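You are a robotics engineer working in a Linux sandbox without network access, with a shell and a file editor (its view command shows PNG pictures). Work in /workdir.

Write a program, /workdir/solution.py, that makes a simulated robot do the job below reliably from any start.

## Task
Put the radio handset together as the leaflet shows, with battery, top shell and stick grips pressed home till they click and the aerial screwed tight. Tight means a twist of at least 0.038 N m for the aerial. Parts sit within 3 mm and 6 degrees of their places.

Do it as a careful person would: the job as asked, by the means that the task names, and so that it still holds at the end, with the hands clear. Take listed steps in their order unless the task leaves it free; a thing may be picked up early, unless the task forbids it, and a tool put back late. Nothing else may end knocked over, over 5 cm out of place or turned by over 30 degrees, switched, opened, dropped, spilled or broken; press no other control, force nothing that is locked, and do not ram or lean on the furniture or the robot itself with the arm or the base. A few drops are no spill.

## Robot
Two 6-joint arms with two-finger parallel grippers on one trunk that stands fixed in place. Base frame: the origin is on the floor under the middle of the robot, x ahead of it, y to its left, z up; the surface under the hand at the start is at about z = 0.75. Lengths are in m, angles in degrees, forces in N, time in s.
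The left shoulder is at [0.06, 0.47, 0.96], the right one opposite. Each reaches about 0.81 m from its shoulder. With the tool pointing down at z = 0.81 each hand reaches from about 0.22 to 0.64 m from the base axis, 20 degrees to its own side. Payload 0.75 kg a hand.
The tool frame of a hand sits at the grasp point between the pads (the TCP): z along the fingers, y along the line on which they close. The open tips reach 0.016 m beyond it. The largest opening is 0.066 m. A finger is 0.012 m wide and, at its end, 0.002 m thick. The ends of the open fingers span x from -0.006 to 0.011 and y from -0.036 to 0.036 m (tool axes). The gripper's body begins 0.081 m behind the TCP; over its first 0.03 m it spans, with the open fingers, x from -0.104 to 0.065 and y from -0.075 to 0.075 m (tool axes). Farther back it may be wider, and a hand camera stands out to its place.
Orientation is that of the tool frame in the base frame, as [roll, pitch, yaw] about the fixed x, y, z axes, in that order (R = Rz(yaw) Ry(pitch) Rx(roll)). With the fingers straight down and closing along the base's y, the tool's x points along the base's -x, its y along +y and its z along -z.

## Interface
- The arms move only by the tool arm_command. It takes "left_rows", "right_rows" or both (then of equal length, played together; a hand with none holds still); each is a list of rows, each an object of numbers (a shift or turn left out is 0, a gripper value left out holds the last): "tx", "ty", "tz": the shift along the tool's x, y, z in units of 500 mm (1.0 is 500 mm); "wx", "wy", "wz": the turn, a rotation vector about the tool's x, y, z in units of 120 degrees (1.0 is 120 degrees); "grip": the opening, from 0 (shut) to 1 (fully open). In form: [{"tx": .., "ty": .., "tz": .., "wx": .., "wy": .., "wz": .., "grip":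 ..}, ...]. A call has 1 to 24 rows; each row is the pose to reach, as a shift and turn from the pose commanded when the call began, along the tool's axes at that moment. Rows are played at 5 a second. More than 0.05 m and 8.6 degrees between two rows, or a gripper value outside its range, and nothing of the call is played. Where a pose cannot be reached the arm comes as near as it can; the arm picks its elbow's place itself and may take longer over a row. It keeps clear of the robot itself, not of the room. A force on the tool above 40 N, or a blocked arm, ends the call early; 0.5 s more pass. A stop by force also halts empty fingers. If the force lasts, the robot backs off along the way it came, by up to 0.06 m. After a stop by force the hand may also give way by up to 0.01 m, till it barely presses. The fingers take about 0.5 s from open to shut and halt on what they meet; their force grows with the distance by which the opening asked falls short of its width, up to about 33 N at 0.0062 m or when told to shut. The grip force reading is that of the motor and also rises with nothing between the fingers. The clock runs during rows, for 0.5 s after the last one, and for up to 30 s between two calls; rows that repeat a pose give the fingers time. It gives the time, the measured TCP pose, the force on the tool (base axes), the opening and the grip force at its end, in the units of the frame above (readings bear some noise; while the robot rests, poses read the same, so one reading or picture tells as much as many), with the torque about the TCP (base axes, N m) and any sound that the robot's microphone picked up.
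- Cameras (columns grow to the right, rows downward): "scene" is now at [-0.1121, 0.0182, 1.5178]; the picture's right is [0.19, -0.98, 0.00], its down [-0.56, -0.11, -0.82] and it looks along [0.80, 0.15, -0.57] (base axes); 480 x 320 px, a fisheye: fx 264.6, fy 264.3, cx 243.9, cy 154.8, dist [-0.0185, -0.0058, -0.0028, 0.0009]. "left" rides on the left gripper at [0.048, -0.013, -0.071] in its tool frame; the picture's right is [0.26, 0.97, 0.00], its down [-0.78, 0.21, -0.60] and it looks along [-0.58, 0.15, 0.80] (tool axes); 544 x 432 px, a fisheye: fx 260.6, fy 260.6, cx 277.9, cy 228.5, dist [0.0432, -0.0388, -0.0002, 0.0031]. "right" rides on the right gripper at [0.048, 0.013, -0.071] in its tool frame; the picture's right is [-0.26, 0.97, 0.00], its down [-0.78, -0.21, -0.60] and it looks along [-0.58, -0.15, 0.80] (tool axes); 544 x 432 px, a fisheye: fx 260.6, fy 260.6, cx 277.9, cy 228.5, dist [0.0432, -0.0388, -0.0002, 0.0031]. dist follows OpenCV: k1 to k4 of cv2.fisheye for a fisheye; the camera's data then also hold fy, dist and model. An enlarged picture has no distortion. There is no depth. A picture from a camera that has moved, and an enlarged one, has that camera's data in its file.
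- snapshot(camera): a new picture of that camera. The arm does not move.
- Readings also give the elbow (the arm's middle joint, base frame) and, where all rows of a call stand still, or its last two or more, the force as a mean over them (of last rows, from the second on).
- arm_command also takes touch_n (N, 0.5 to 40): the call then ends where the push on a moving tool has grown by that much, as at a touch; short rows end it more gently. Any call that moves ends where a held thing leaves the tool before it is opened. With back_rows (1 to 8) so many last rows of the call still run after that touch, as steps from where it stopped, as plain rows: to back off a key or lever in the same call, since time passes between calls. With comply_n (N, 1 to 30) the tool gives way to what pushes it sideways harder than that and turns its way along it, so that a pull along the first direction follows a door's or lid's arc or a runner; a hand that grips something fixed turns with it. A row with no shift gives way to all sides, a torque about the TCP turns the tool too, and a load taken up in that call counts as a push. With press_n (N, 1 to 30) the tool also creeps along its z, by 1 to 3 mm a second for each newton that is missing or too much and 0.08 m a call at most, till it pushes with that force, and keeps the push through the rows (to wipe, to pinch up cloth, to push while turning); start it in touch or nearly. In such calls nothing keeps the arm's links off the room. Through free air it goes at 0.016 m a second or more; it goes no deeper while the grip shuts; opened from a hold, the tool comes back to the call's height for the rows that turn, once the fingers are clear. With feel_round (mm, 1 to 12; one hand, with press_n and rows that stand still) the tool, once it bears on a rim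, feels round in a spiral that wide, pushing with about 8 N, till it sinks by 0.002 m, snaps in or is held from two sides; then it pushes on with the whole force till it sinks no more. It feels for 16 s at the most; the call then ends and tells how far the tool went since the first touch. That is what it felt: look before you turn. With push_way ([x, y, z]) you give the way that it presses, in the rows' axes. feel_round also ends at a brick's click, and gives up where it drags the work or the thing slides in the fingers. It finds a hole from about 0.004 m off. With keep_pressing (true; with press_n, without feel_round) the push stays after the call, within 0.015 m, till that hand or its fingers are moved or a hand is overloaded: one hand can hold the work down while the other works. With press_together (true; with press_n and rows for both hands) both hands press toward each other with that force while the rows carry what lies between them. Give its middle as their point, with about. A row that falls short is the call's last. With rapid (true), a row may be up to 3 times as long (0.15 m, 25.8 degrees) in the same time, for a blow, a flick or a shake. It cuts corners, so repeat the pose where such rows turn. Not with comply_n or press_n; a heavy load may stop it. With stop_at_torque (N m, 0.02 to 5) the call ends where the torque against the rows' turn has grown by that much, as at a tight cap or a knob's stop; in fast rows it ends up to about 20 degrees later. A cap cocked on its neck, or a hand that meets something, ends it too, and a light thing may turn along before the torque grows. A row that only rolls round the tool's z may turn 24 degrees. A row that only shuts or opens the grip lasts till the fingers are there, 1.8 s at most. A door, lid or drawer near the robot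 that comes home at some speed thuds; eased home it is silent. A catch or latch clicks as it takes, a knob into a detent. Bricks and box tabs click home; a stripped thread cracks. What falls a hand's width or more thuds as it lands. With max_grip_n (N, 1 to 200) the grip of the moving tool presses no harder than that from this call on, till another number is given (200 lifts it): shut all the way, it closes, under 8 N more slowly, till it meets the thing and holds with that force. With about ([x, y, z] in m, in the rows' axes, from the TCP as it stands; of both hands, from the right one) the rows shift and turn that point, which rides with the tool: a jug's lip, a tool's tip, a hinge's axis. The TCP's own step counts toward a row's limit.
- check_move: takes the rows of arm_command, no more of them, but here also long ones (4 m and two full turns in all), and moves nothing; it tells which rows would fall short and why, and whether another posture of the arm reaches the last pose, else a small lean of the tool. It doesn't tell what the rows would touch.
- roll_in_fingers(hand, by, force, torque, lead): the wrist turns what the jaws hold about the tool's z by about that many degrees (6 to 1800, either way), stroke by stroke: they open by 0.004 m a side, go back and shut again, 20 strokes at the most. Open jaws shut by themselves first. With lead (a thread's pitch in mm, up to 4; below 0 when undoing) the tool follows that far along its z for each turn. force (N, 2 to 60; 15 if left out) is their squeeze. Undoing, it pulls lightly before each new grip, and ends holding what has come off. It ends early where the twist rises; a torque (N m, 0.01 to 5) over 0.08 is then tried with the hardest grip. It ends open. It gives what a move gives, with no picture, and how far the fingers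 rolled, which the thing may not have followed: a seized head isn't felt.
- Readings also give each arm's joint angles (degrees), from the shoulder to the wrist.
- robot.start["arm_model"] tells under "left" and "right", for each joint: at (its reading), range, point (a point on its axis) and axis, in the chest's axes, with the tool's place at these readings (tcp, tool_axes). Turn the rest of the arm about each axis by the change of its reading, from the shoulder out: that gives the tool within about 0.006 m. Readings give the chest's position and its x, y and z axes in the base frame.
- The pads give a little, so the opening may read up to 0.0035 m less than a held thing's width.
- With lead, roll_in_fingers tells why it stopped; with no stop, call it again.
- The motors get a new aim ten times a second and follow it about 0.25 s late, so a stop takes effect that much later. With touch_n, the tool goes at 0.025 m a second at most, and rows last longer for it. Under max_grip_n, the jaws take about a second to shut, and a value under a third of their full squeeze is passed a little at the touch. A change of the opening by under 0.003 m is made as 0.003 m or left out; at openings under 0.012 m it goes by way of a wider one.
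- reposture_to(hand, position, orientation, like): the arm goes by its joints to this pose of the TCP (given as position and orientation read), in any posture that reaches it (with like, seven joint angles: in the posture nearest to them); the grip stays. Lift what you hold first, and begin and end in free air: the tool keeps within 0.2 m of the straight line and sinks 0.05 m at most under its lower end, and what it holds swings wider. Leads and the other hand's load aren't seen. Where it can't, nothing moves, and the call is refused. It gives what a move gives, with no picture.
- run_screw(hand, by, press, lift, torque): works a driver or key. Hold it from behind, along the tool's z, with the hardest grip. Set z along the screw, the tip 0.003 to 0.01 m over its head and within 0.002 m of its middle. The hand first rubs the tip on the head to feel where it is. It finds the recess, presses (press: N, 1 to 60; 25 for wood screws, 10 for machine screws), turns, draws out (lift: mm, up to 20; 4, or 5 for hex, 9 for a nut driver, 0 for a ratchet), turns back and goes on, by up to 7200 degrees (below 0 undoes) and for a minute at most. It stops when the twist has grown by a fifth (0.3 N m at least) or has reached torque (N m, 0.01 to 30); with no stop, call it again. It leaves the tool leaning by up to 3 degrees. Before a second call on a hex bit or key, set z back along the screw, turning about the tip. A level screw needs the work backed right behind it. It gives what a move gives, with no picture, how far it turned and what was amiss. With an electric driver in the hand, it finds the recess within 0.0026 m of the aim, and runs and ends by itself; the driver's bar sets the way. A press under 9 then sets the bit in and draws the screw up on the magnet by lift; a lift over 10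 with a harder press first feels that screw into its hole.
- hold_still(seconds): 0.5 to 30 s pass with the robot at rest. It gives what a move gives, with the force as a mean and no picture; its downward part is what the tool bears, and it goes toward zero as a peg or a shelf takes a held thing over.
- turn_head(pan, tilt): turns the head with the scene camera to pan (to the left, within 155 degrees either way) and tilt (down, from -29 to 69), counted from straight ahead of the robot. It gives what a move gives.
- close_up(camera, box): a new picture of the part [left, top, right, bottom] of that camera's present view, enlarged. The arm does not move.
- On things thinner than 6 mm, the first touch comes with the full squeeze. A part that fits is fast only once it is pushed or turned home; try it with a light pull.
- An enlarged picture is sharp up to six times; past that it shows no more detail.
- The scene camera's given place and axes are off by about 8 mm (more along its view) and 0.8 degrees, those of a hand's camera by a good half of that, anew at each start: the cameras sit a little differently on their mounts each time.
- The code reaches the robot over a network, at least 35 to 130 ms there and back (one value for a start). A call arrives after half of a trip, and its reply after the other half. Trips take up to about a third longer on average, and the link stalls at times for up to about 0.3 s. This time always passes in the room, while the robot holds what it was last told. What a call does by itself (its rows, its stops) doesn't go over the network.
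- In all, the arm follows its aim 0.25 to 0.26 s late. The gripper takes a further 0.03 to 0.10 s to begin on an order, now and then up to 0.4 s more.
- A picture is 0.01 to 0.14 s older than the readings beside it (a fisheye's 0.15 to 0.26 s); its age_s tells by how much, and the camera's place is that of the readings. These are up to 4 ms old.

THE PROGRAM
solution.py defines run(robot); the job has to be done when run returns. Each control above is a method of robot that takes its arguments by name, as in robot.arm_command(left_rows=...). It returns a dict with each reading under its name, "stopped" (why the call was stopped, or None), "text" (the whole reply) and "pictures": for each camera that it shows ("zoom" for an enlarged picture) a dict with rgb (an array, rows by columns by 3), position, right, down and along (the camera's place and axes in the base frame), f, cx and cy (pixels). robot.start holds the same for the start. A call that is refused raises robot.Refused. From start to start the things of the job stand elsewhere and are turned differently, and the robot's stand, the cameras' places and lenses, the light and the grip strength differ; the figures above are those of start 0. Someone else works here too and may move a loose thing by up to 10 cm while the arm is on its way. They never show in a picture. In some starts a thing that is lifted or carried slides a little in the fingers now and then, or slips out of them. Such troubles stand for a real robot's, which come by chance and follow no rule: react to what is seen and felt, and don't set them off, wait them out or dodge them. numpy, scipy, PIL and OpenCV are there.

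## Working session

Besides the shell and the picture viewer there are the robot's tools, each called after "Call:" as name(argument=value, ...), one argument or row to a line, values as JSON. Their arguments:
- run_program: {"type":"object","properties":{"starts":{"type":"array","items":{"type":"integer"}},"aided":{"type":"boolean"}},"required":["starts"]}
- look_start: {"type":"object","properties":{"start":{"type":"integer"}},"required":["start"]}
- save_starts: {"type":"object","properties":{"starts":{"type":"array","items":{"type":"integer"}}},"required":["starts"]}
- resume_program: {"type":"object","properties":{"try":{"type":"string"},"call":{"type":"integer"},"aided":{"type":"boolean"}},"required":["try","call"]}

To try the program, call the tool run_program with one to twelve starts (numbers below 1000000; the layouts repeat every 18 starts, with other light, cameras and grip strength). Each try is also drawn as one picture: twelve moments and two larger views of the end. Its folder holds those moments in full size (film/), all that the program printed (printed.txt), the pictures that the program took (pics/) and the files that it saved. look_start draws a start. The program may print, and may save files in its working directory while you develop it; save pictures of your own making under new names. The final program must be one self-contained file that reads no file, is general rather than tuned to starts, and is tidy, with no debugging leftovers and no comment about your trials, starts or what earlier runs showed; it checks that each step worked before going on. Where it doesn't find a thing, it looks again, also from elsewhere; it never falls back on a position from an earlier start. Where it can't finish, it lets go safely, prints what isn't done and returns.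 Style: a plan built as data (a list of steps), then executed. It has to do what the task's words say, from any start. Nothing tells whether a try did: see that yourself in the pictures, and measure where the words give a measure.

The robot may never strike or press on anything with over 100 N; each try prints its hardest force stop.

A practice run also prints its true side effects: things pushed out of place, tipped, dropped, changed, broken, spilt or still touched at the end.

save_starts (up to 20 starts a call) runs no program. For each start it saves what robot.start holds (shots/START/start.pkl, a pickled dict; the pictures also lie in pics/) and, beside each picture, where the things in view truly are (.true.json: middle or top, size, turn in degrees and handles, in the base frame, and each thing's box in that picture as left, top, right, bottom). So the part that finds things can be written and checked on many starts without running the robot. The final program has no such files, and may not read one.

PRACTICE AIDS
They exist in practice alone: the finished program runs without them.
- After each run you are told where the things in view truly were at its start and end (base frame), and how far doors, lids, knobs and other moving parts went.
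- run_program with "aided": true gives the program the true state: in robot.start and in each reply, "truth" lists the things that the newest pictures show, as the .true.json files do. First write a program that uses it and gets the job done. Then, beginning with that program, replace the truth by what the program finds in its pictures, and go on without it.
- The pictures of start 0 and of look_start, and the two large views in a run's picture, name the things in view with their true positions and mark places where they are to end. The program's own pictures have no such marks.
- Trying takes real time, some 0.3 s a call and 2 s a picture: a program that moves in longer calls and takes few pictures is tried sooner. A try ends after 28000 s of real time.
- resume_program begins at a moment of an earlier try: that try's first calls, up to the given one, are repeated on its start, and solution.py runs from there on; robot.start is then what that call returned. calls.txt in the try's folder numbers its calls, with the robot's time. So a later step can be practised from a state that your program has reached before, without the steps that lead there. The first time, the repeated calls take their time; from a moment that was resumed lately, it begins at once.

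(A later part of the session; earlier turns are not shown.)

```bash
cd /workdir; cat dev/arm.py; echo ------; cat dev/models.py; echo ------; cat dev/dv.py; echo -----; cat dev/build.py; echo -----; cat dev/e2.py
```

```text
from geo import *


# ---------------------------------------------------------------- arms

def about_y(a):
    c, s = math.cos(a), math.sin(a)
    return np.array([[c, 0, s], [0, 1, 0], [-s, 0, c]])


def about_z(a):
    c, s = math.cos(a), math.sin(a)
    return np.array([[c, -s, 0], [s, c, 0], [0, 0, 1]])


class Linkage:
    """Kinematics of one arm: base turn, shoulder, elbow and a three-joint wrist."""

    def __init__(self, model, chest):
        point, at = np.array(model["point"]), np.radians(model["at"])
        upper = point[3] - point[1]
        outward = about_z(at[0] * model["axis"][0][2])[:, 0]
        self.shoulder = point[1] + chest
        self.upper, self.fore = np.linalg.norm(upper), np.linalg.norm(point[5] - point[3])
        self.hand = np.linalg.norm(model["tcp"] - point[5])
        self.bend = math.atan2(upper @ outward, upper[2]) - at[1]

    def forward(self, q):
        base = about_z(q[0])
        fore = base @ about_y(q[1] + q[2])
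        R = fore @ about_z(q[3]) @ about_y(q[4]) @ about_z(q[5])
        elbow = self.shoulder + base @ about_y(q[1] + self.bend)[:, 2] * self.upper
        return pose(elbow + fore[:, 2] * self.fore + R[:, 2] * self.hand, R)

    def inverse(self, T):
        wrist = T[:3, 3] - self.hand * T[:3, 2] - self.shoulder
        cosine = (wrist @ wrist - self.upper ** 2 - self.fore ** 2) / (2 * self.upper * self.fore)
        elbow = math.acos(min(1.0, max(-1.0, cosine)))
        base = math.atan2(wrist[1], wrist[0])
        lift = math.atan2(math.hypot(wrist[0], wrist[1]), wrist[2]) - self.bend
        lift -= math.atan2(self.fore * math.sin(elbow), self.upper + self.fore * math.cos(elbow))
        M = (about_z(base) @ about_y(lift + elbow + self.bend)).T @ T[:3, :3]
        return np.array([base, lift, elbow + self.bend, math.atan2(M[1, 2], M[0, 2]),
                         math.acos(min(1.0, max(-1.0, M[2, 2]))), math.atan2(M[2, 1], -M[2, 0])])


def lens_pixels(lens, T, points):
    """Where points fall in the full fisheye picture of a camera at pose T."""
    local = carry(inv(T), np.atleast_2d(points))
    radius = np.maximum(np.hypot(local[:, 0], local[:, 1]), 1e-9)
    angle = np.arctan2(radius, local[:, 2])
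    bent = angle * (1 + sum(k * angle ** (2 * n + 2) for n, k in enumerate(lens["dist"])))
    return local[:, :2] * (bent / radius)[:, None] * (lens["f"], lens["fy"]) + (lens["cx"], lens["cy"])


def enlarge(robot, camera, T, points, margin):
    """An enlarged picture round the points, from a camera believed to be at pose T."""
    lens = robot.start["pictures"][camera]
    size = np.array(lens["rgb"].shape[1::-1])
    pixels = np.clip(lens_pixels(lens, T, points), 0, size)
    half = np.maximum(np.ptp(pixels, axis=0) / 2 + margin, 40)
    middle = np.clip((pixels.min(0) + pixels.max(0)) / 2, 40, size - 40)
    box = np.r_[np.maximum(middle - half, 0), np.minimum(middle + half, size)]
    return robot.close_up(camera=camera, box=[int(v) for v in box])["pictures"]["zoom"]
------
from geo import *
SH=dict(h=14.5,rc=10,t=2.4,fz=3,bz=8.5,bx=33.3,by=58,bl=22,bw=11,ey=86.3,sr=2.3,sz=9.3,px=13,py1=13,py2=-55,bossr=4,bossz=11.3,pinr=2,pinz=16.5,postr=3,ay=-69,br=4.5,brz=25.6,str=2,stz=35,
 ribi=13.4,ribo=15.6,ribz=7.5,ry1=61.5,ry2=34,eri=24.3,ero=22,clx=21.5,clz=18,cl1=22,cl2=-66,cll=9)
def shell(p):
    s=Shape(2.0)
    out=outline(54,160,p['rc']); inn=outline(54-2*p['t'],160-2*p['t'],p['rc']-p['t'])
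    for k in range(len(out)):
        q=np.array([out[k-1],out[k],inn[k],inn[k-1]]); s.solid(np.r_[level(q,0),level(q,p['h'])])
    s.solid(np.r_[level(inn,0),level(inn,p['fz'])])
    s.loop(out,p['h']); s.loop(inn,p['h']); s.loop(inn,p['fz']); s.loop(out,0)
    for c,w,l in [((x*p['bx'],y*p['by']),p['bw'],p['bl']) for x in (1,-1) for y in (1,0,-1)]+[((0,y*p['ey']),p['bl'],p['bw']) for y in (1,-1)]:
        s.prism(outline(w,l,0,c),0,p['bz']); s.ring(p['sr'],p['sz'],c)
    for x,y in ((1,p['py1']),(-1,p['py2'])):
        s.turned([(p['bossr'],p['fz']),(p['bossr'],p['bossz']),(p['pinr'],p['bossz']),(p['pinr'],p['pinz']-0.7)],(x*p['px'],y))
        s.turned([(p['postr'],p['fz']),(p['postr'],p['bossz'])],(-x*p['px'],y))
    s.turned([(p['br'],p['fz']),(p['br'],p['brz']),(p['str'],p['brz']),(p['str'],p['stz']-0.7)],(0,p['ay']))
    for x in (1,-1):
        for a,b in ((p['ry1'],72),(p['eri'],p['ry2'])):
            s.prism(outline(p['ribo']-p['ribi'],b-a,0,(x*(p['ribo']+p['ribi'])/2,(a+b)/2)),p['fz'],p['ribz'])
        for y in (p['cl1'],p['cl2']):
            w=27-p['t']-p['clx']
            s.prism(outline(w,p['cll'],0,(x*(p['clx']+w/2),y)),p['fz'],p['clz'])
    s.prism(outline(2*p['ribo'],p['eri']-p['ero'],0,(0,(p['eri']+p['ero'])/2)),p['fz'],p['ribz'])
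    return s
def calibrate(build,p,groups,free=None,iters=4,scale=1.2,prior=0.5,verbose=True):
    """groups: list of [T, shots, screens]; fits the sizes p and each T"""
    free=free or list(p)
    for it in range(iters):
        s=build(p); ds=[build({**p,k:p[k]+1e-3}) for k in free]
        H=np.eye(len(free))/prior**2; g=np.zeros(len(free)); shares=[]
        for G in groups:
            G[0],sh,_=refine(s,G[0],G[1],G[2],scales=(2*scale,scale)); shares.append(sh); T=G[0]
            Js,rs,ws=[],[],[]
            for shot in G[1]:
                idx,pts,px,nr=seen_edges(s,T,shot,G[2])
                if not len(idx): continue
                pl,st=shot.edges_across(px,nr,int(2.5*scale+2)); miss,tr=nearest_edges(pl,st,scale)
                eye=carry(inv(T),shot.T[:3,3]); J=slopes(pts,nr,T,shot); cols=[]; n0=len(s.edges(eye)[0])
                for d in ds:
                    q=d.edges(eye)[0]
                    cols.append(((q[idx]-pts)*J[:,:3]).sum(1)/1e-3 if len(q)==n0 else np.zeros(len(idx)))
                Js.append(np.c_[J,np.array(cols).T]); rs.append(miss); ws.append(tr)
            if not Js: continue
            J=np.concatenate(Js); r=np.concatenate(rs); w=np.concatenate(ws)
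            A=(J.T*w)@J; b=(J.T*w)@r
            K=np.linalg.solve(A[:6,:6]+np.eye(6)*1e-3,np.c_[A[:6,6:],b[:6]])
            H+=A[6:,6:]-A[6:,:6]@K[:,:-1]; g+=b[6:]-A[6:,:6]@K[:,-1]
        d=np.linalg.solve(H,g)*1.5
        p={**p,**{k:p[k]+x for k,x in zip(free,d)}}
        if verbose: print('it',it,'share',np.mean(shares).round(3),'max step',np.abs(d).max().round(3))
    sd=np.sqrt(np.diag(np.linalg.inv(H)))
    if verbose: print(', '.join(f'{k}={p[k]:.2f}'+(f'(±{e:.2f})' if e>0.05 else '') for k,e in zip(free,sd)))
    return p
------
import sys,json,pickle
sys.path.insert(0,'/workdir/dev')
from geo import *
from PIL import Image
np.set_printoptions(precision=4,suppress=True,linewidth=170)
def loadpic(path):
    d=json.load(open(path+'.json')); d['rgb']=np.array(Image.open(path+'.png').convert('RGB')); return d
def overlay(shape,T,shot,screens=(),k=2,img=None,col=None):
    if img is None: img=cv2.resize((255*(shot.rgb/255.)**0.7).astype(np.uint8),None,fx=k,fy=k,interpolation=cv2.INTER_CUBIC)
    _,pts,px,nr=seen_edges(shape,T,shot,screens)
    if not len(px): return img
    pl,st=shot.edges_across(px,nr,3); miss,tr=nearest_edges(pl,st,0.8)
    for p,n,t in zip(px,nr,tr):
        c=(p+0.5)*k-0.5; d=n[::-1]*(-1,1)*1.5
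        cv2.line(img,tuple(((c-d)*16).astype(int)),tuple(((c+d)*16).astype(int)),col or ((0,255,0) if t>0.3 else (255,0,255)),1,cv2.LINE_AA,4)
    return img
def tile(ims,cols,out='/workdir/m.png',rot=True):
    h=max(i.shape[0] for i in ims); w=max(i.shape[1] for i in ims)
    M=np.zeros((h*((len(ims)+cols-1)//cols),w*cols,3),np.uint8)
    for k,i in enumerate(ims): M[(k//cols)*h:(k//cols)*h+i.shape[0],(k%cols)*w:(k%cols)*w+i.shape[1]]=i[::-1,::-1] if rot else i
    Image.fromarray(M).save(out)
def ortho(shots,T,z,xr,yr,s=8,grid=10):
    # rows: x decreasing, columns: y decreasing
    xs=np.arange(xr[1],xr[0],-1/s); ys=np.arange(yr[1],yr[0],-1/s)
    P=np.stack([np.tile(xs[:,None],(1,len(ys))),np.tile(ys[None],(len(xs),1)),np.full((len(xs),len(ys)),z)],-1)*MM
    out=np.zeros(P.shape,np.float32)
    for sh in shots:
        px=sh.project(carry(T,P)); m=sh.inside(px,1); out[m]=sh.sample(px)[m]
    out=(255*(out/255)**0.7).astype(np.uint8)
    for x in range(-200,200,grid):
        if xr[0]<x<xr[1]:
            r=int(round((xr[1]-x)*s)); out[r,::6]=(0,255,255); cv2.putText(out,str(x),(0,r),0,0.4,(255,255,0))
        if yr[0]<x<yr[1]:
            c=int(round((yr[1]-x)*s)); out[::6,c]=(0,255,255); cv2.putText(out,str(x),(c,10),0,0.4,(255,255,0))
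    return out
def pnp(shot,obj,px,T0):
    from scipy.optimize import least_squares
    f=lambda x:(shot.project(carry(T0@step(x),np.array(obj)*MM))-px).ravel()
    r=least_squares(f,np.zeros(6)); return T0@step(r.x),np.abs(r.fun).max()
def triang(shots,pxs,Ts):
    A=np.zeros((3,3)); b=np.zeros(3)
    for sh,p,T in zip(shots,pxs,Ts):
        d=T[:3,:3].T@sh.ray(p); o=carry(inv(T),sh.T[:3,3]); M=np.eye(3)-np.outer(d,d); A+=M; b+=M@o
    return np.linalg.solve(A,b)/MM
-----
import sys,re
parts=sys.argv[1:]
out=[]
for p in parts:
    t=open('/workdir/dev/'+p).read()
    t=re.sub(r'^from (geo|arm|models|shapes|world|plan|job|dv) import \*\n+','\n\n',t,flags=re.M)
    out.append(t.rstrip('\n')+'\n')
open('/workdir/solution.py','w').write(''.join(out))
-----
import time,pickle
def run(robot):
    t0=time.time(); print('wall',t0)
    st=robot.start; rows={}
    for side,sg in (('left',1),('right',-1)):
        T=pose(st[side+'_position'],rpy(*st[side+'_orientation'])); G=pose([0.27,0.44*sg,1.05],DOWN)
        g=gap(T,G); n=10
        rows[side+'_rows']=[dict(zip(('tx','ty','tz','wx','wy','wz'),map(float,np.r_[g[:3]/0.5,np.degrees(g[3:])/120]*i/n))) for i in range(1,n+1)]
    r=robot.arm_command(**rows); print('move',time.time()-t0,r['time'],r['stopped'])
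    r=robot.turn_head(pan=0,tilt=52); print('head',time.time()-t0,r['time'])
    cam=robot.snapshot(camera='scene')['pictures']['scene']; print('snap',time.time()-t0)
    T=camera_pose(cam)
    z=[enlarge(robot,'scene',T,[[0.2,0.5,0.75],[0.2,-0.5,0.75],[0.7,0,0.75]],0)]; print('zoom',time.time()-t0)
    for y in (0.2,-0.17):
        z.append(enlarge(robot,'scene',T,[[0.2,y+0.2,0.75],[0.2,y-0.2,0.75],[0.65,y,0.75]],0))
    print('zoom',time.time()-t0)
```

```bash
cd /workdir; ls runs/011_start101 runs/011_start101/pics runs/006_start0/pics runs/008_start0/pics runs/009_start1/pics; cat dev/mont.py; python3 dev/mont.py m.png 3 0 1 runs/011_start101/pics/*zoom.png runs/011_start102/pics/*zoom.png runs/011_start103/pics/*zoom.png; nproc
```

```text
runs/006_start0/pics:
000_left.json
000_left.png
000_right.json
000_right.png
000_scene.json
000_scene.png
003_left.json
003_left.png
004_zoom.json
004_zoom.png
005_zoom.json
005_zoom.png
006_zoom.json
006_zoom.png
007_zoom.json
007_zoom.png
008_zoom.json
008_zoom.png
009_zoom.json
009_zoom.png
012_left.json
012_left.png
013_zoom.json
013_zoom.png
014_zoom.json
014_zoom.png
016_left.json
016_left.png
017_zoom.json
017_zoom.png
018_zoom.json
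018_zoom.png
020_left.json
020_left.png
021_zoom.json
021_zoom.png
022_zoom.json
022_zoom.png
023_zoom.json
023_zoom.png
024_zoom.json
024_zoom.png

runs/008_start0/pics:
000_left.json
000_left.png
000_right.json
000_right.png
000_scene.json
000_scene.png
006_left.json
006_left.png
007_zoom.json
007_zoom.png
012_left.json
012_left.png
013_zoom.json
013_zoom.png
017_left.json
017_left.png
018_zoom.json
018_zoom.png
023_left.json
023_left.png
024_zoom.json
024_zoom.png
029_left.json
029_left.png
030_zoom.json
030_zoom.png
037_right.json
037_right.png
038_zoom.json
038_zoom.png
043_right.json
043_right.png
044_zoom.json
044_zoom.png
045_zoom.json
045_zoom.png
049_right.json
049_right.png
050_zoom.json
050_zoom.png
051_zoom.json
051_zoom.png
056_right.json
056_right.png
057_zoom.json
057_zoom.png
058_zoom.json
058_zoom.png
059_zoom.json
059_zoom.png

runs/009_start1/pics:
000_left.json
000_left.png
000_right.json
000_right.png
000_scene.json
000_scene.png
004_zoom.json
004_zoom.png
006_zoom.json
006_zoom.png
008_zoom.json
008_zoom.png
011_zoom.json
011_zoom.png
013_zoom.json
013_zoom.png
015_zoom.json
015_zoom.png
017_zoom.json
017_zoom.png
020_zoom.json
020_zoom.png
022_zoom.json
022_zoom.png
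024_zoom.json
024_zoom.png
027_zoom.json
027_zoom.png
029_zoom.json
029_zoom.png
031_zoom.json
031_zoom.png
034_zoom.json
034_zoom.png
036_zoom.json
036_zoom.png
038_zoom.json
038_zoom.png
041_zoom.json
041_zoom.png
043_zoom.json
043_zoom.png
045_zoom.json
045_zoom.png
047_zoom.json
047_zoom.png
050_zoom.json
050_zoom.png
052_zoom.json
052_zoom.png
055_zoom.json
055_zoom.png
057_zoom.json
057_zoom.png
059_zoom.json
059_zoom.png
061_zoom.json
061_zoom.png
064_zoom.json
064_zoom.png
066_zoom.json
066_zoom.png
068_zoom.json
068_zoom.png
070_zoom.json
070_zoom.png
072_zoom.json
072_zoom.png
075_zoom.json
075_zoom.png
077_zoom.json
077_zoom.png
079_zoom.json
079_zoom.png
081_zoom.json
081_zoom.png
084_zoom.json
084_zoom.png
086_zoom.json
086_zoom.png
088_zoom.json
088_zoom.png
090_zoom.json
090_zoom.png
095_zoom.json
095_zoom.png
098_zoom.json
098_zoom.png
100_zoom.json
100_zoom.png
102_zoom.json
102_zoom.png
104_zoom.json
104_zoom.png
107_zoom.json
107_zoom.png
109_zoom.json
109_zoom.png
111_zoom.json
111_zoom.png
114_zoom.json
114_zoom.png
116_zoom.json
116_zoom.png
118_zoom.json
118_zoom.png
121_zoom.json
121_zoom.png
123_zoom.json
123_zoom.png
125_zoom.json
125_zoom.png
128_zoom.json
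128_zoom.png
130_zoom.json
130_zoom.png
132_zoom.json
132_zoom.png
134_zoom.json
134_zoom.png
137_zoom.json
137_zoom.png
139_zoom.json
139_zoom.png
141_zoom.json
141_zoom.png
143_zoom.json
143_zoom.png
146_zoom.json
146_zoom.png
148_zoom.json
148_zoom.png
150_zoom.json
150_zoom.png
152_zoom.json
152_zoom.png
155_zoom.json
155_zoom.png
157_zoom.json
157_zoom.png
159_zoom.json
159_zoom.png
161_zoom.json
161_zoom.png
163_zoom.json
163_zoom.png
165_zoom.json
165_zoom.png
168_zoom.json
168_zoom.png
170_zoom.json
170_zoom.png
172_zoom.json
172_zoom.png
174_zoom.json
174_zoom.png
176_zoom.json
176_zoom.png
178_zoom.json
178_zoom.png
181_zoom.json
181_zoom.png

runs/011_start101:
calls.txt
film
film.png
pics
printed.txt
solution.py

runs/011_start101/pics:
000_left.json
000_left.png
000_right.json
000_right.png
000_scene.json
000_scene.png
003_scene.json
003_scene.png
004_zoom.json
004_zoom.png
005_zoom.json
005_zoom.png
006_zoom.json
006_zoom.png
import sys
from PIL import Image, ImageDraw
def mont(files,out,cols=3,rot=0,scale=1.0,label=True):
    ims=[Image.open(f).convert('RGB').rotate(rot,expand=True) for f in files]
    if scale!=1: ims=[i.resize((int(i.width*scale),int(i.height*scale)),Image.LANCZOS) for i in ims]
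    w=max(i.width for i in ims); h=max(i.height for i in ims)
    rows=(len(ims)+cols-1)//cols
    M=Image.new('RGB',(w*cols,h*rows))
    for k,i in enumerate(ims):
        M.paste(i,((k%cols)*w,(k//cols)*h))
        if label: ImageDraw.Draw(M).text(((k%cols)*w+3,(k//cols)*h+3),files[k].split('/')[-1],fill=(255,255,0))
    M.save(out)
if __name__=='__main__':
    a=sys.argv
    mont(a[5:],a[1],int(a[2]),int(a[3]),float(a[4]))
2
```

View /workdir/start0/pics/000_scene.png

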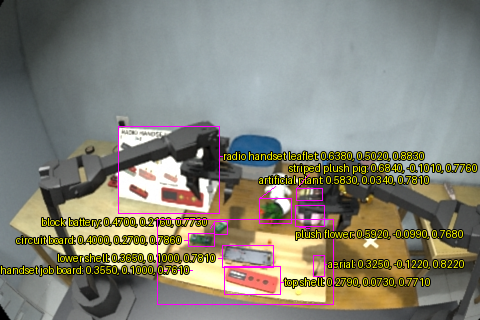

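View /workdir/m.png

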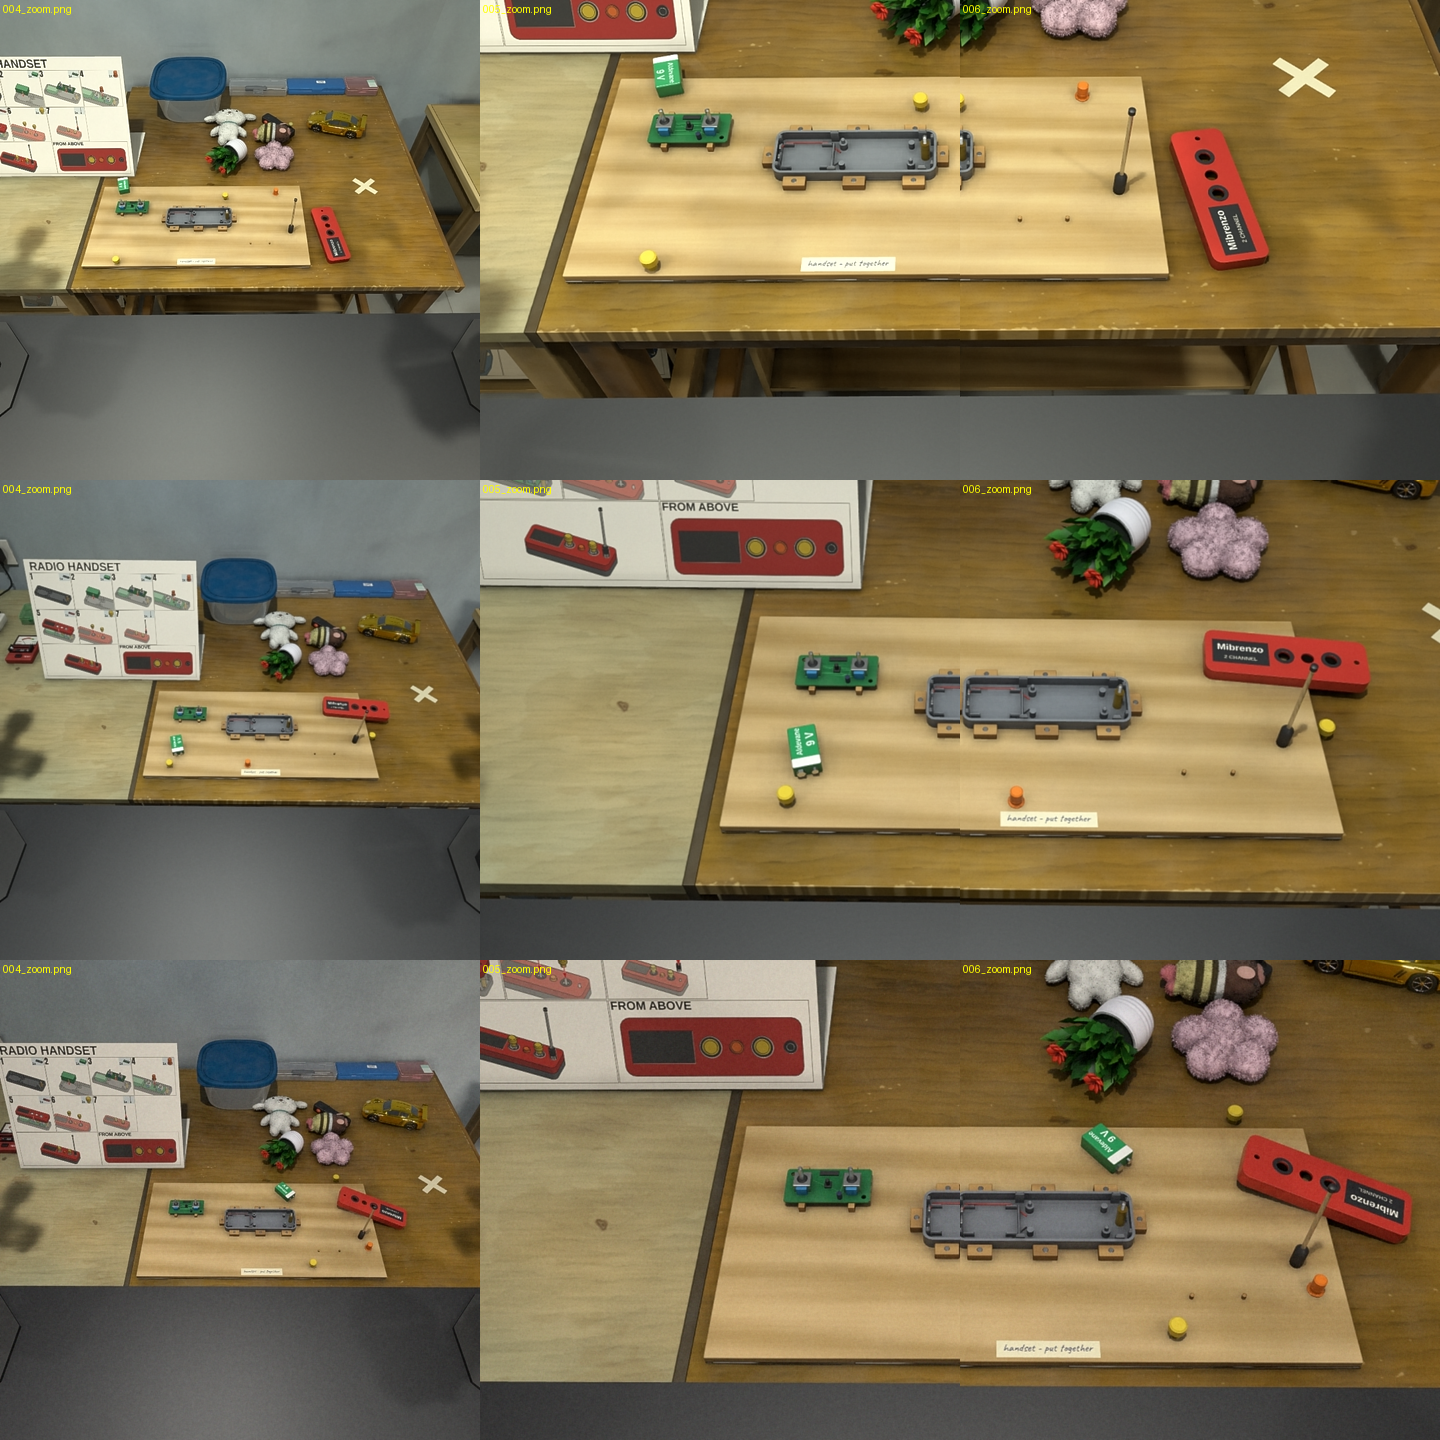

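```bash
cd /workdir; cat tab.py; python3 tab.py 0 1 2 3 4 5 6 7 8 9 10 11 12 13 14 15 16 17 | head -150
```

```text
import json,glob,pickle,sys
names=['handset job board','lower shell','circuit board','lamp button','block battery','top shell','stick grip','aerial','radio handset leaflet']
for s in map(int,sys.argv[1:]):
    T={}
    other=set()
    for f in glob.glob(f'shots/{s}/pics/*.true.json'):
        for t in json.load(open(f))['things']:
            if t['name'] in names: T[(t['name'],tuple(t['centre']))]=t
            else: other.add((t['name'],tuple(t['centre'][:2])))
    d=pickle.load(open(f'shots/{s}/start.pkl','rb'))
    print('== start',s,d['left_position'],d['right_position'],d['head pan, tilt'], d['chest position'])
    for n in names:
        for k,t in T.items():
            if k[0]==n: print('   ',n,t['centre'],t['yaw'],t['tilt'],t['size'] if s<2 else '')
    print('    other',sorted(other))
== start 0 [0.368, 0.1984, 1.0248] [0.3388, -0.0952, 0.9707] [10.8, 35.0] [0.0002, 0.0, 0.9601]
    handset job board [0.355, 0.1, 0.761] -90.0 0 [0.52, 0.25, 0.023]
    lower shell [0.365, 0.1, 0.781] -90.0 0 [0.16, 0.054, 0.035]
    circuit board [0.4, 0.27, 0.786] -90.0 0 [0.08, 0.038, 0.029]
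    lamp button [0.435, 0.037, 0.773] -41.0 0 [0.015, 0.015, 0.018]
    block battery [0.47, 0.216, 0.773] 151.0 0 [0.048, 0.026, 0.017]
    top shell [0.279, 0.073, 0.771] -97.0 0 [0.16, 0.054, 0.014]
    stick grip [0.365, -0.207, 0.759] -38.0 0 [0.015, 0.015, 0.018]
    stick grip [0.25, -0.073, 0.773] 30.0 0 [0.015, 0.015, 0.018]
    aerial [0.325, -0.122, 0.822] -90.0 0 [0.012, 0.012, 0.117]
    radio handset leaflet [0.638, 0.502, 0.883] -89.0 0 [0.42, 0.193, 0.265]
    other [('artificial plant', (0.583, 0.034)), ('drive stick', (0.712, -0.154)), ('plush flower', (0.592, -0.099)), ('striped plush pig', (0.684, -0.101))]
== start 1 [0.3872, 0.3239, 1.0424] [0.3411, -0.0859, 0.9708] [-2.1, 68.8] [-0.0, 0.0002, 0.96]
    handset job board [0.355, 0.0, 0.761] -90.0 0 [0.52, 0.25, 0.023]
    lower shell [0.365, 0.0, 0.781] -90.0 0 [0.16, 0.054, 0.035]
    circuit board [0.4, 0.17, 0.786] -90.0 0 [0.08, 0.038, 0.029]
    lamp button [0.501, 0.084, 0.756] 88.0 95 [0.015, 0.015, 0.018]
    block battery [0.305, 0.21, 0.773] 31.0 0 [0.048, 0.026, 0.017]
    top shell [0.407, -0.226, 0.771] -75.0 0 [0.16, 0.054, 0.014]
    stick grip [0.245, 0.173, 0.773] -68.0 0 [0.015, 0.015, 0.018]
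    stick grip [0.269, -0.134, 0.773] -164.0 0 [0.015, 0.015, 0.018]
    aerial [0.325, -0.222, 0.822] -90.0 0 [0.012, 0.012, 0.117]
    radio handset leaflet [0.612, 0.369, 0.883] -91.0 0 [0.42, 0.193, 0.265]
    other [('artificial plant', (0.583, -0.066)), ('plush flower', (0.592, -0.199)), ('plush puppy', (0.74, -0.069)), ('striped plush pig', (0.684, -0.201))]
== start 2 [0.3208, 0.149, 1.0147] [0.2722, -0.0972, 1.0604] [-7.0, 50.4] [-0.0001, 0.0001, 0.9601]
    handset job board [0.355, 0.0, 0.761] -90.0 0 
    lower shell [0.365, 0.0, 0.781] -90.0 0 
    circuit board [0.4, 0.17, 0.786] -90.0 0 
    lamp button [0.417, 0.019, 0.773] -4.0 0 
    block battery [0.438, 0.092, 0.773] -86.0 0 
    top shell [0.478, -0.252, 0.767] 93.0 11 
    stick grip [0.414, -0.056, 0.773] 177.0 0 
    stick grip [0.449, -0.055, 0.773] -173.0 0 
    aerial [0.325, -0.222, 0.822] -90.0 0 
    radio handset leaflet [0.602, 0.387, 0.883] -91.0 0 
    other [('artificial plant', (0.583, -0.066)), ('plush flower', (0.592, -0.199))]
== start 3 [0.4289, 0.3088, 1.0351] [0.3355, -0.1065, 0.9708] [22.7, 68.8] [-0.0001, 0.0, 0.96]
    handset job board [0.355, 0.1, 0.761] -90.0 0 
    lower shell [0.365, 0.1, 0.781] -90.0 0 
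    circuit board [0.4, 0.27, 0.786] -90.0 0 
    lamp button [0.268, 0.026, 0.773] -175.0 0 
    block battery [0.461, 0.161, 0.773] -13.0 0 
    top shell [0.413, -0.193, 0.767] 122.0 7 
    stick grip [0.459, -0.087, 0.773] 36.0 0 
    stick grip [0.419, -0.046, 0.773] -112.0 0 
    aerial [0.325, -0.122, 0.822] -90.0 0 
    radio handset leaflet [0.595, 0.5, 0.883] -90.0 0 
    other [('artificial plant', (0.583, 0.034)), ('drive stick', (0.712, -0.154)), ('plush flower', (0.592, -0.099)), ('striped plush pig', (0.684, -0.101))]
== start 4 [0.3492, 0.2293, 0.9996] [0.2794, -0.0707, 1.0452] [-1.0, 67.5] [0.0, 0.0, 0.9599]
    handset job board [0.355, 0.1, 0.761] -90.0 0 
    lower shell [0.365, 0.1, 0.781] -90.0 0 
    circuit board [0.4, 0.27, 0.786] -90.0 0 
    lamp button [0.269, 0.007, 0.773] 44.0 0 
    block battery [0.448, 0.054, 0.773] 97.0 0 
    top shell [0.367, -0.188, 0.765] 169.0 12 
    stick grip [0.476, 0.207, 0.773] -39.0 0 
    stick grip [0.349, 0.22, 0.773] -63.0 0 
    aerial [0.325, -0.122, 0.822] -90.0 0 
    radio handset leaflet [0.612, 0.491, 0.883] -85.0 0 
    other [('artificial plant', (0.583, 0.034)), ('plush flower', (0.592, -0.099))]
== start 5 [0.3688, 0.3502, 1.058] [0.3421, -0.0841, 1.0179] [23.5, 68.8] [0.0002, -0.0001, 0.9599]
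    handset job board [0.355, 0.1, 0.761] -90.0 0 
    lower shell [0.365, 0.1, 0.781] -90.0 0 
    circuit board [0.4, 0.27, 0.786] -90.0 0 
    lamp button [0.426, 0.073, 0.773] -33.0 0 
    block battery [0.257, 0.276, 0.773] 45.0 0 
    top shell [0.43, -0.072, 0.771] -90.0 0 
    stick grip [0.251, -0.105, 0.773] -35.0 0 
    stick grip [0.278, -0.173, 0.759] 111.0 0 
    aerial [0.325, -0.122, 0.822] -90.0 0 
    radio handset leaflet [0.618, 0.481, 0.883] -92.0 0 
    other [('artificial plant', (0.583, 0.034)), ('drive stick', (0.712, -0.154)), ('plush flower', (0.592, -0.099)), ('striped plush pig', (0.684, -0.101))]
== start 6 [0.3023, 0.1848, 1.0704] [0.345, -0.0689, 0.9975] [-30.0, 40.5] [-0.0002, 0.0, 0.9601]
    handset job board [0.405, 0.0, 0.761] -90.0 0 
    lower shell [0.415, 0.0, 0.781] -90.0 0 
    circuit board [0.45, 0.17, 0.786] -90.0 0 
    lamp button [0.501, 0.113, 0.773] 76.0 0 
    block battery [0.329, 0.098, 0.773] -52.0 0 
    top shell [0.455, -0.215, 0.771] -88.0 0 
    stick grip [0.392, 0.194, 0.773] 36.0 0 
    stick grip [0.3, -0.204, 0.773] 33.0 0 
    aerial [0.375, -0.222, 0.822] -90.0 0 
    other [('artificial plant', (0.633, -0.066)), ('plush flower', (0.642, -0.199))]
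== start 7 [0.3998, 0.2382, 0.9944] [0.3455, -0.0655, 0.993] [9.6, 34.2] [0.0, -0.0001, 0.96]
    handset job board [0.355, 0.05, 0.761] -90.0 0 
    lower shell [0.365, 0.05, 0.781] -90.0 0 
    circuit board [0.4, 0.22, 0.786] -90.0 0 
    lamp button [0.271, -0.121, 0.773] -163.0 0 
    block battery [0.269, 0.162, 0.773] 122.0 0 
    top shell [0.399, -0.223, 0.769] -68.0 9 
    stick grip [0.449, 0.008, 0.773] 119.0 0 
    stick grip [0.266, -0.243, 0.759] -171.0 0 
    aerial [0.325, -0.172, 0.822] -90.0 0 
    radio handset leaflet [0.613, 0.433, 0.883] -88.0 0 
    other [('artificial plant', (0.583, -0.016)), ('plush flower', (0.592, -0.149)), ('striped plush pig', (0.684, -0.151))]
== start 8 [0.3464, 0.066, 0.9699] [0.3618, -0.2092, 1.0442] [1.0, 34.2] [0.0, 0.0, 0.9602]
    handset job board [0.355, -0.05, 0.761] -90.0 0 
    lower shell [0.365, -0.05, 0.781] -90.0 0 
    circuit board [0.4, 0.12, 0.786] -90.0 0 
    lamp button [0.446, 0.043, 0.773] -18.0 0 
    block battery [0.266, -0.08, 0.773] 76.0 0 
    top shell [0.43, -0.239, 0.771] 69.0 0 
    stick grip [0.25, 0.003, 0.773] -144.0 0 
    stick grip [0.288, -0.34, 0.759] -45.0 0 
    aerial [0.325, -0.272, 0.822] -90.0 0 
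    radio handset leaflet [0.61, 0.341, 0.883] -86.0 0 
    other [('artificial plant', (0.583, -0.116)), ('drive stick', (0.712, -0.304)), ('plush flower', (0.592, -0.249)), ('striped plush pig', (0.684, -0.251))]
== start 9 [0.3549, 0.221, 1.0672] [0.3465, -0.057, 0.9959] [-18.4, 53.2] [0.0001, -0.0, 0.96]
    handset job board [0.405, 0.05, 0.761] -90.0 0 
    lower shell [0.415, 0.05, 0.781] -90.0 0 
    circuit board [0.45, 0.22, 0.786] -90.0 0 
    lamp button [0.298, -0.086, 0.773] 119.0 0 
    block battery [0.5, 0.099, 0.773] -132.0 0 
    top shell [0.481, -0.224, 0.769] 139.0 10 
    stick grip [0.32, 0.122, 0.773] 120.0 0 
    stick grip [0.288, 0.062, 0.773] 90.0 0 
    aerial [0.375, -0.172, 0.822] -90.0 0 
    radio handset leaflet [0.657, 0.428, 0.883] -90.0 0 
    other [('artificial plant', (0.633, -0.016)), ('plush flower', (0.642, -0.149))]
== start 10 [0.3052, 0.1812, 1.099] [0.3229, -0.1427, 1.0116] [11.4, 44.6] [-0.0, 0.0, 0.9601]
    handset job board [0.355, 0.05, 0.761] -90.0 0 
    lower shell [0.365, 0.05, 0.781] -90.0 0 
    circuit board [0.4, 0.22, 0.786] -90.0 0 
    lamp button [0.283, -0.041, 0.773] 23.0 0 
    block battery [0.477, 0.218, 0.773] -29.0 0 
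    top shell [0.45, -0.181, 0.771] -23.0 0 
    stick grip [0.279, -0.223, 0.759] 30.0 0 
    stick grip [0.424, 0.012, 0.773] -149.0 0 
    aerial [0.325, -0.172, 0.822] -90.0 0 
    other [('artificial plant', (0.583, -0.016)), ('plush flower', (0.592, -0.149)), ('striped plush pig', (0.684, -0.151))]
== start 11 [0.4053, 0.4021, 1.0585] [0.2859, -0.0309, 1.0536] [0.7, 61.0] [0.0001, -0.0001, 0.96]
    handset job board [0.455, 0.1, 0.761] -90.0 0 
    lower shell [0.465, 0.1, 0.781] -90.0 0 
    circuit board [0.5, 0.27, 0.786] -90.0 0 
    lamp button [0.55, -0.094, 0.773] -139.0 0 
    block battery [0.576, 0.306, 0.773] -166.0 0 
    top shell [0.423, -0.218, 0.757] 8.0 0 
    stick grip [0.339, 0.279, 0.773] -91.0 0 
    stick grip [0.533, 0.037, 0.773] -71.0 0 
    aerial [0.425, -0.122, 0.822] -90.0 0 
    radio handset leaflet [0.726, 0.5, 0.883] -90.0 0 
    other []
== start 12 [0.3261, 0.1373, 1.0102] [0.2656, -0.1141, 1.0744] [9.5, 55.9] [0.0002, 0.0002, 0.9601]
    handset job board [0.405, -0.05, 0.761] -90.0 0 
    lower shell [0.415, -0.05, 0.781] -90.0 0 
    circuit board [0.45, 0.12, 0.786] -90.0 0 
    lamp button [0.309, -0.021, 0.773] 132.0 0 
    block battery [0.354, 0.141, 0.773] 14.0 0 
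    top shell [0.47, -0.29, 0.771] -96.0 0 
    stick grip [0.305, 0.152, 0.773] 79.0 0 
```

```bash
cd /workdir; python3 dev/mont.py m.png 4 180 0.8 runs/006_start0/pics/*zoom.png; python3 dev/mont.py m2.png 4 180 0.8 runs/008_start0/pics/*zoom.png
```

```text
(no output)
```

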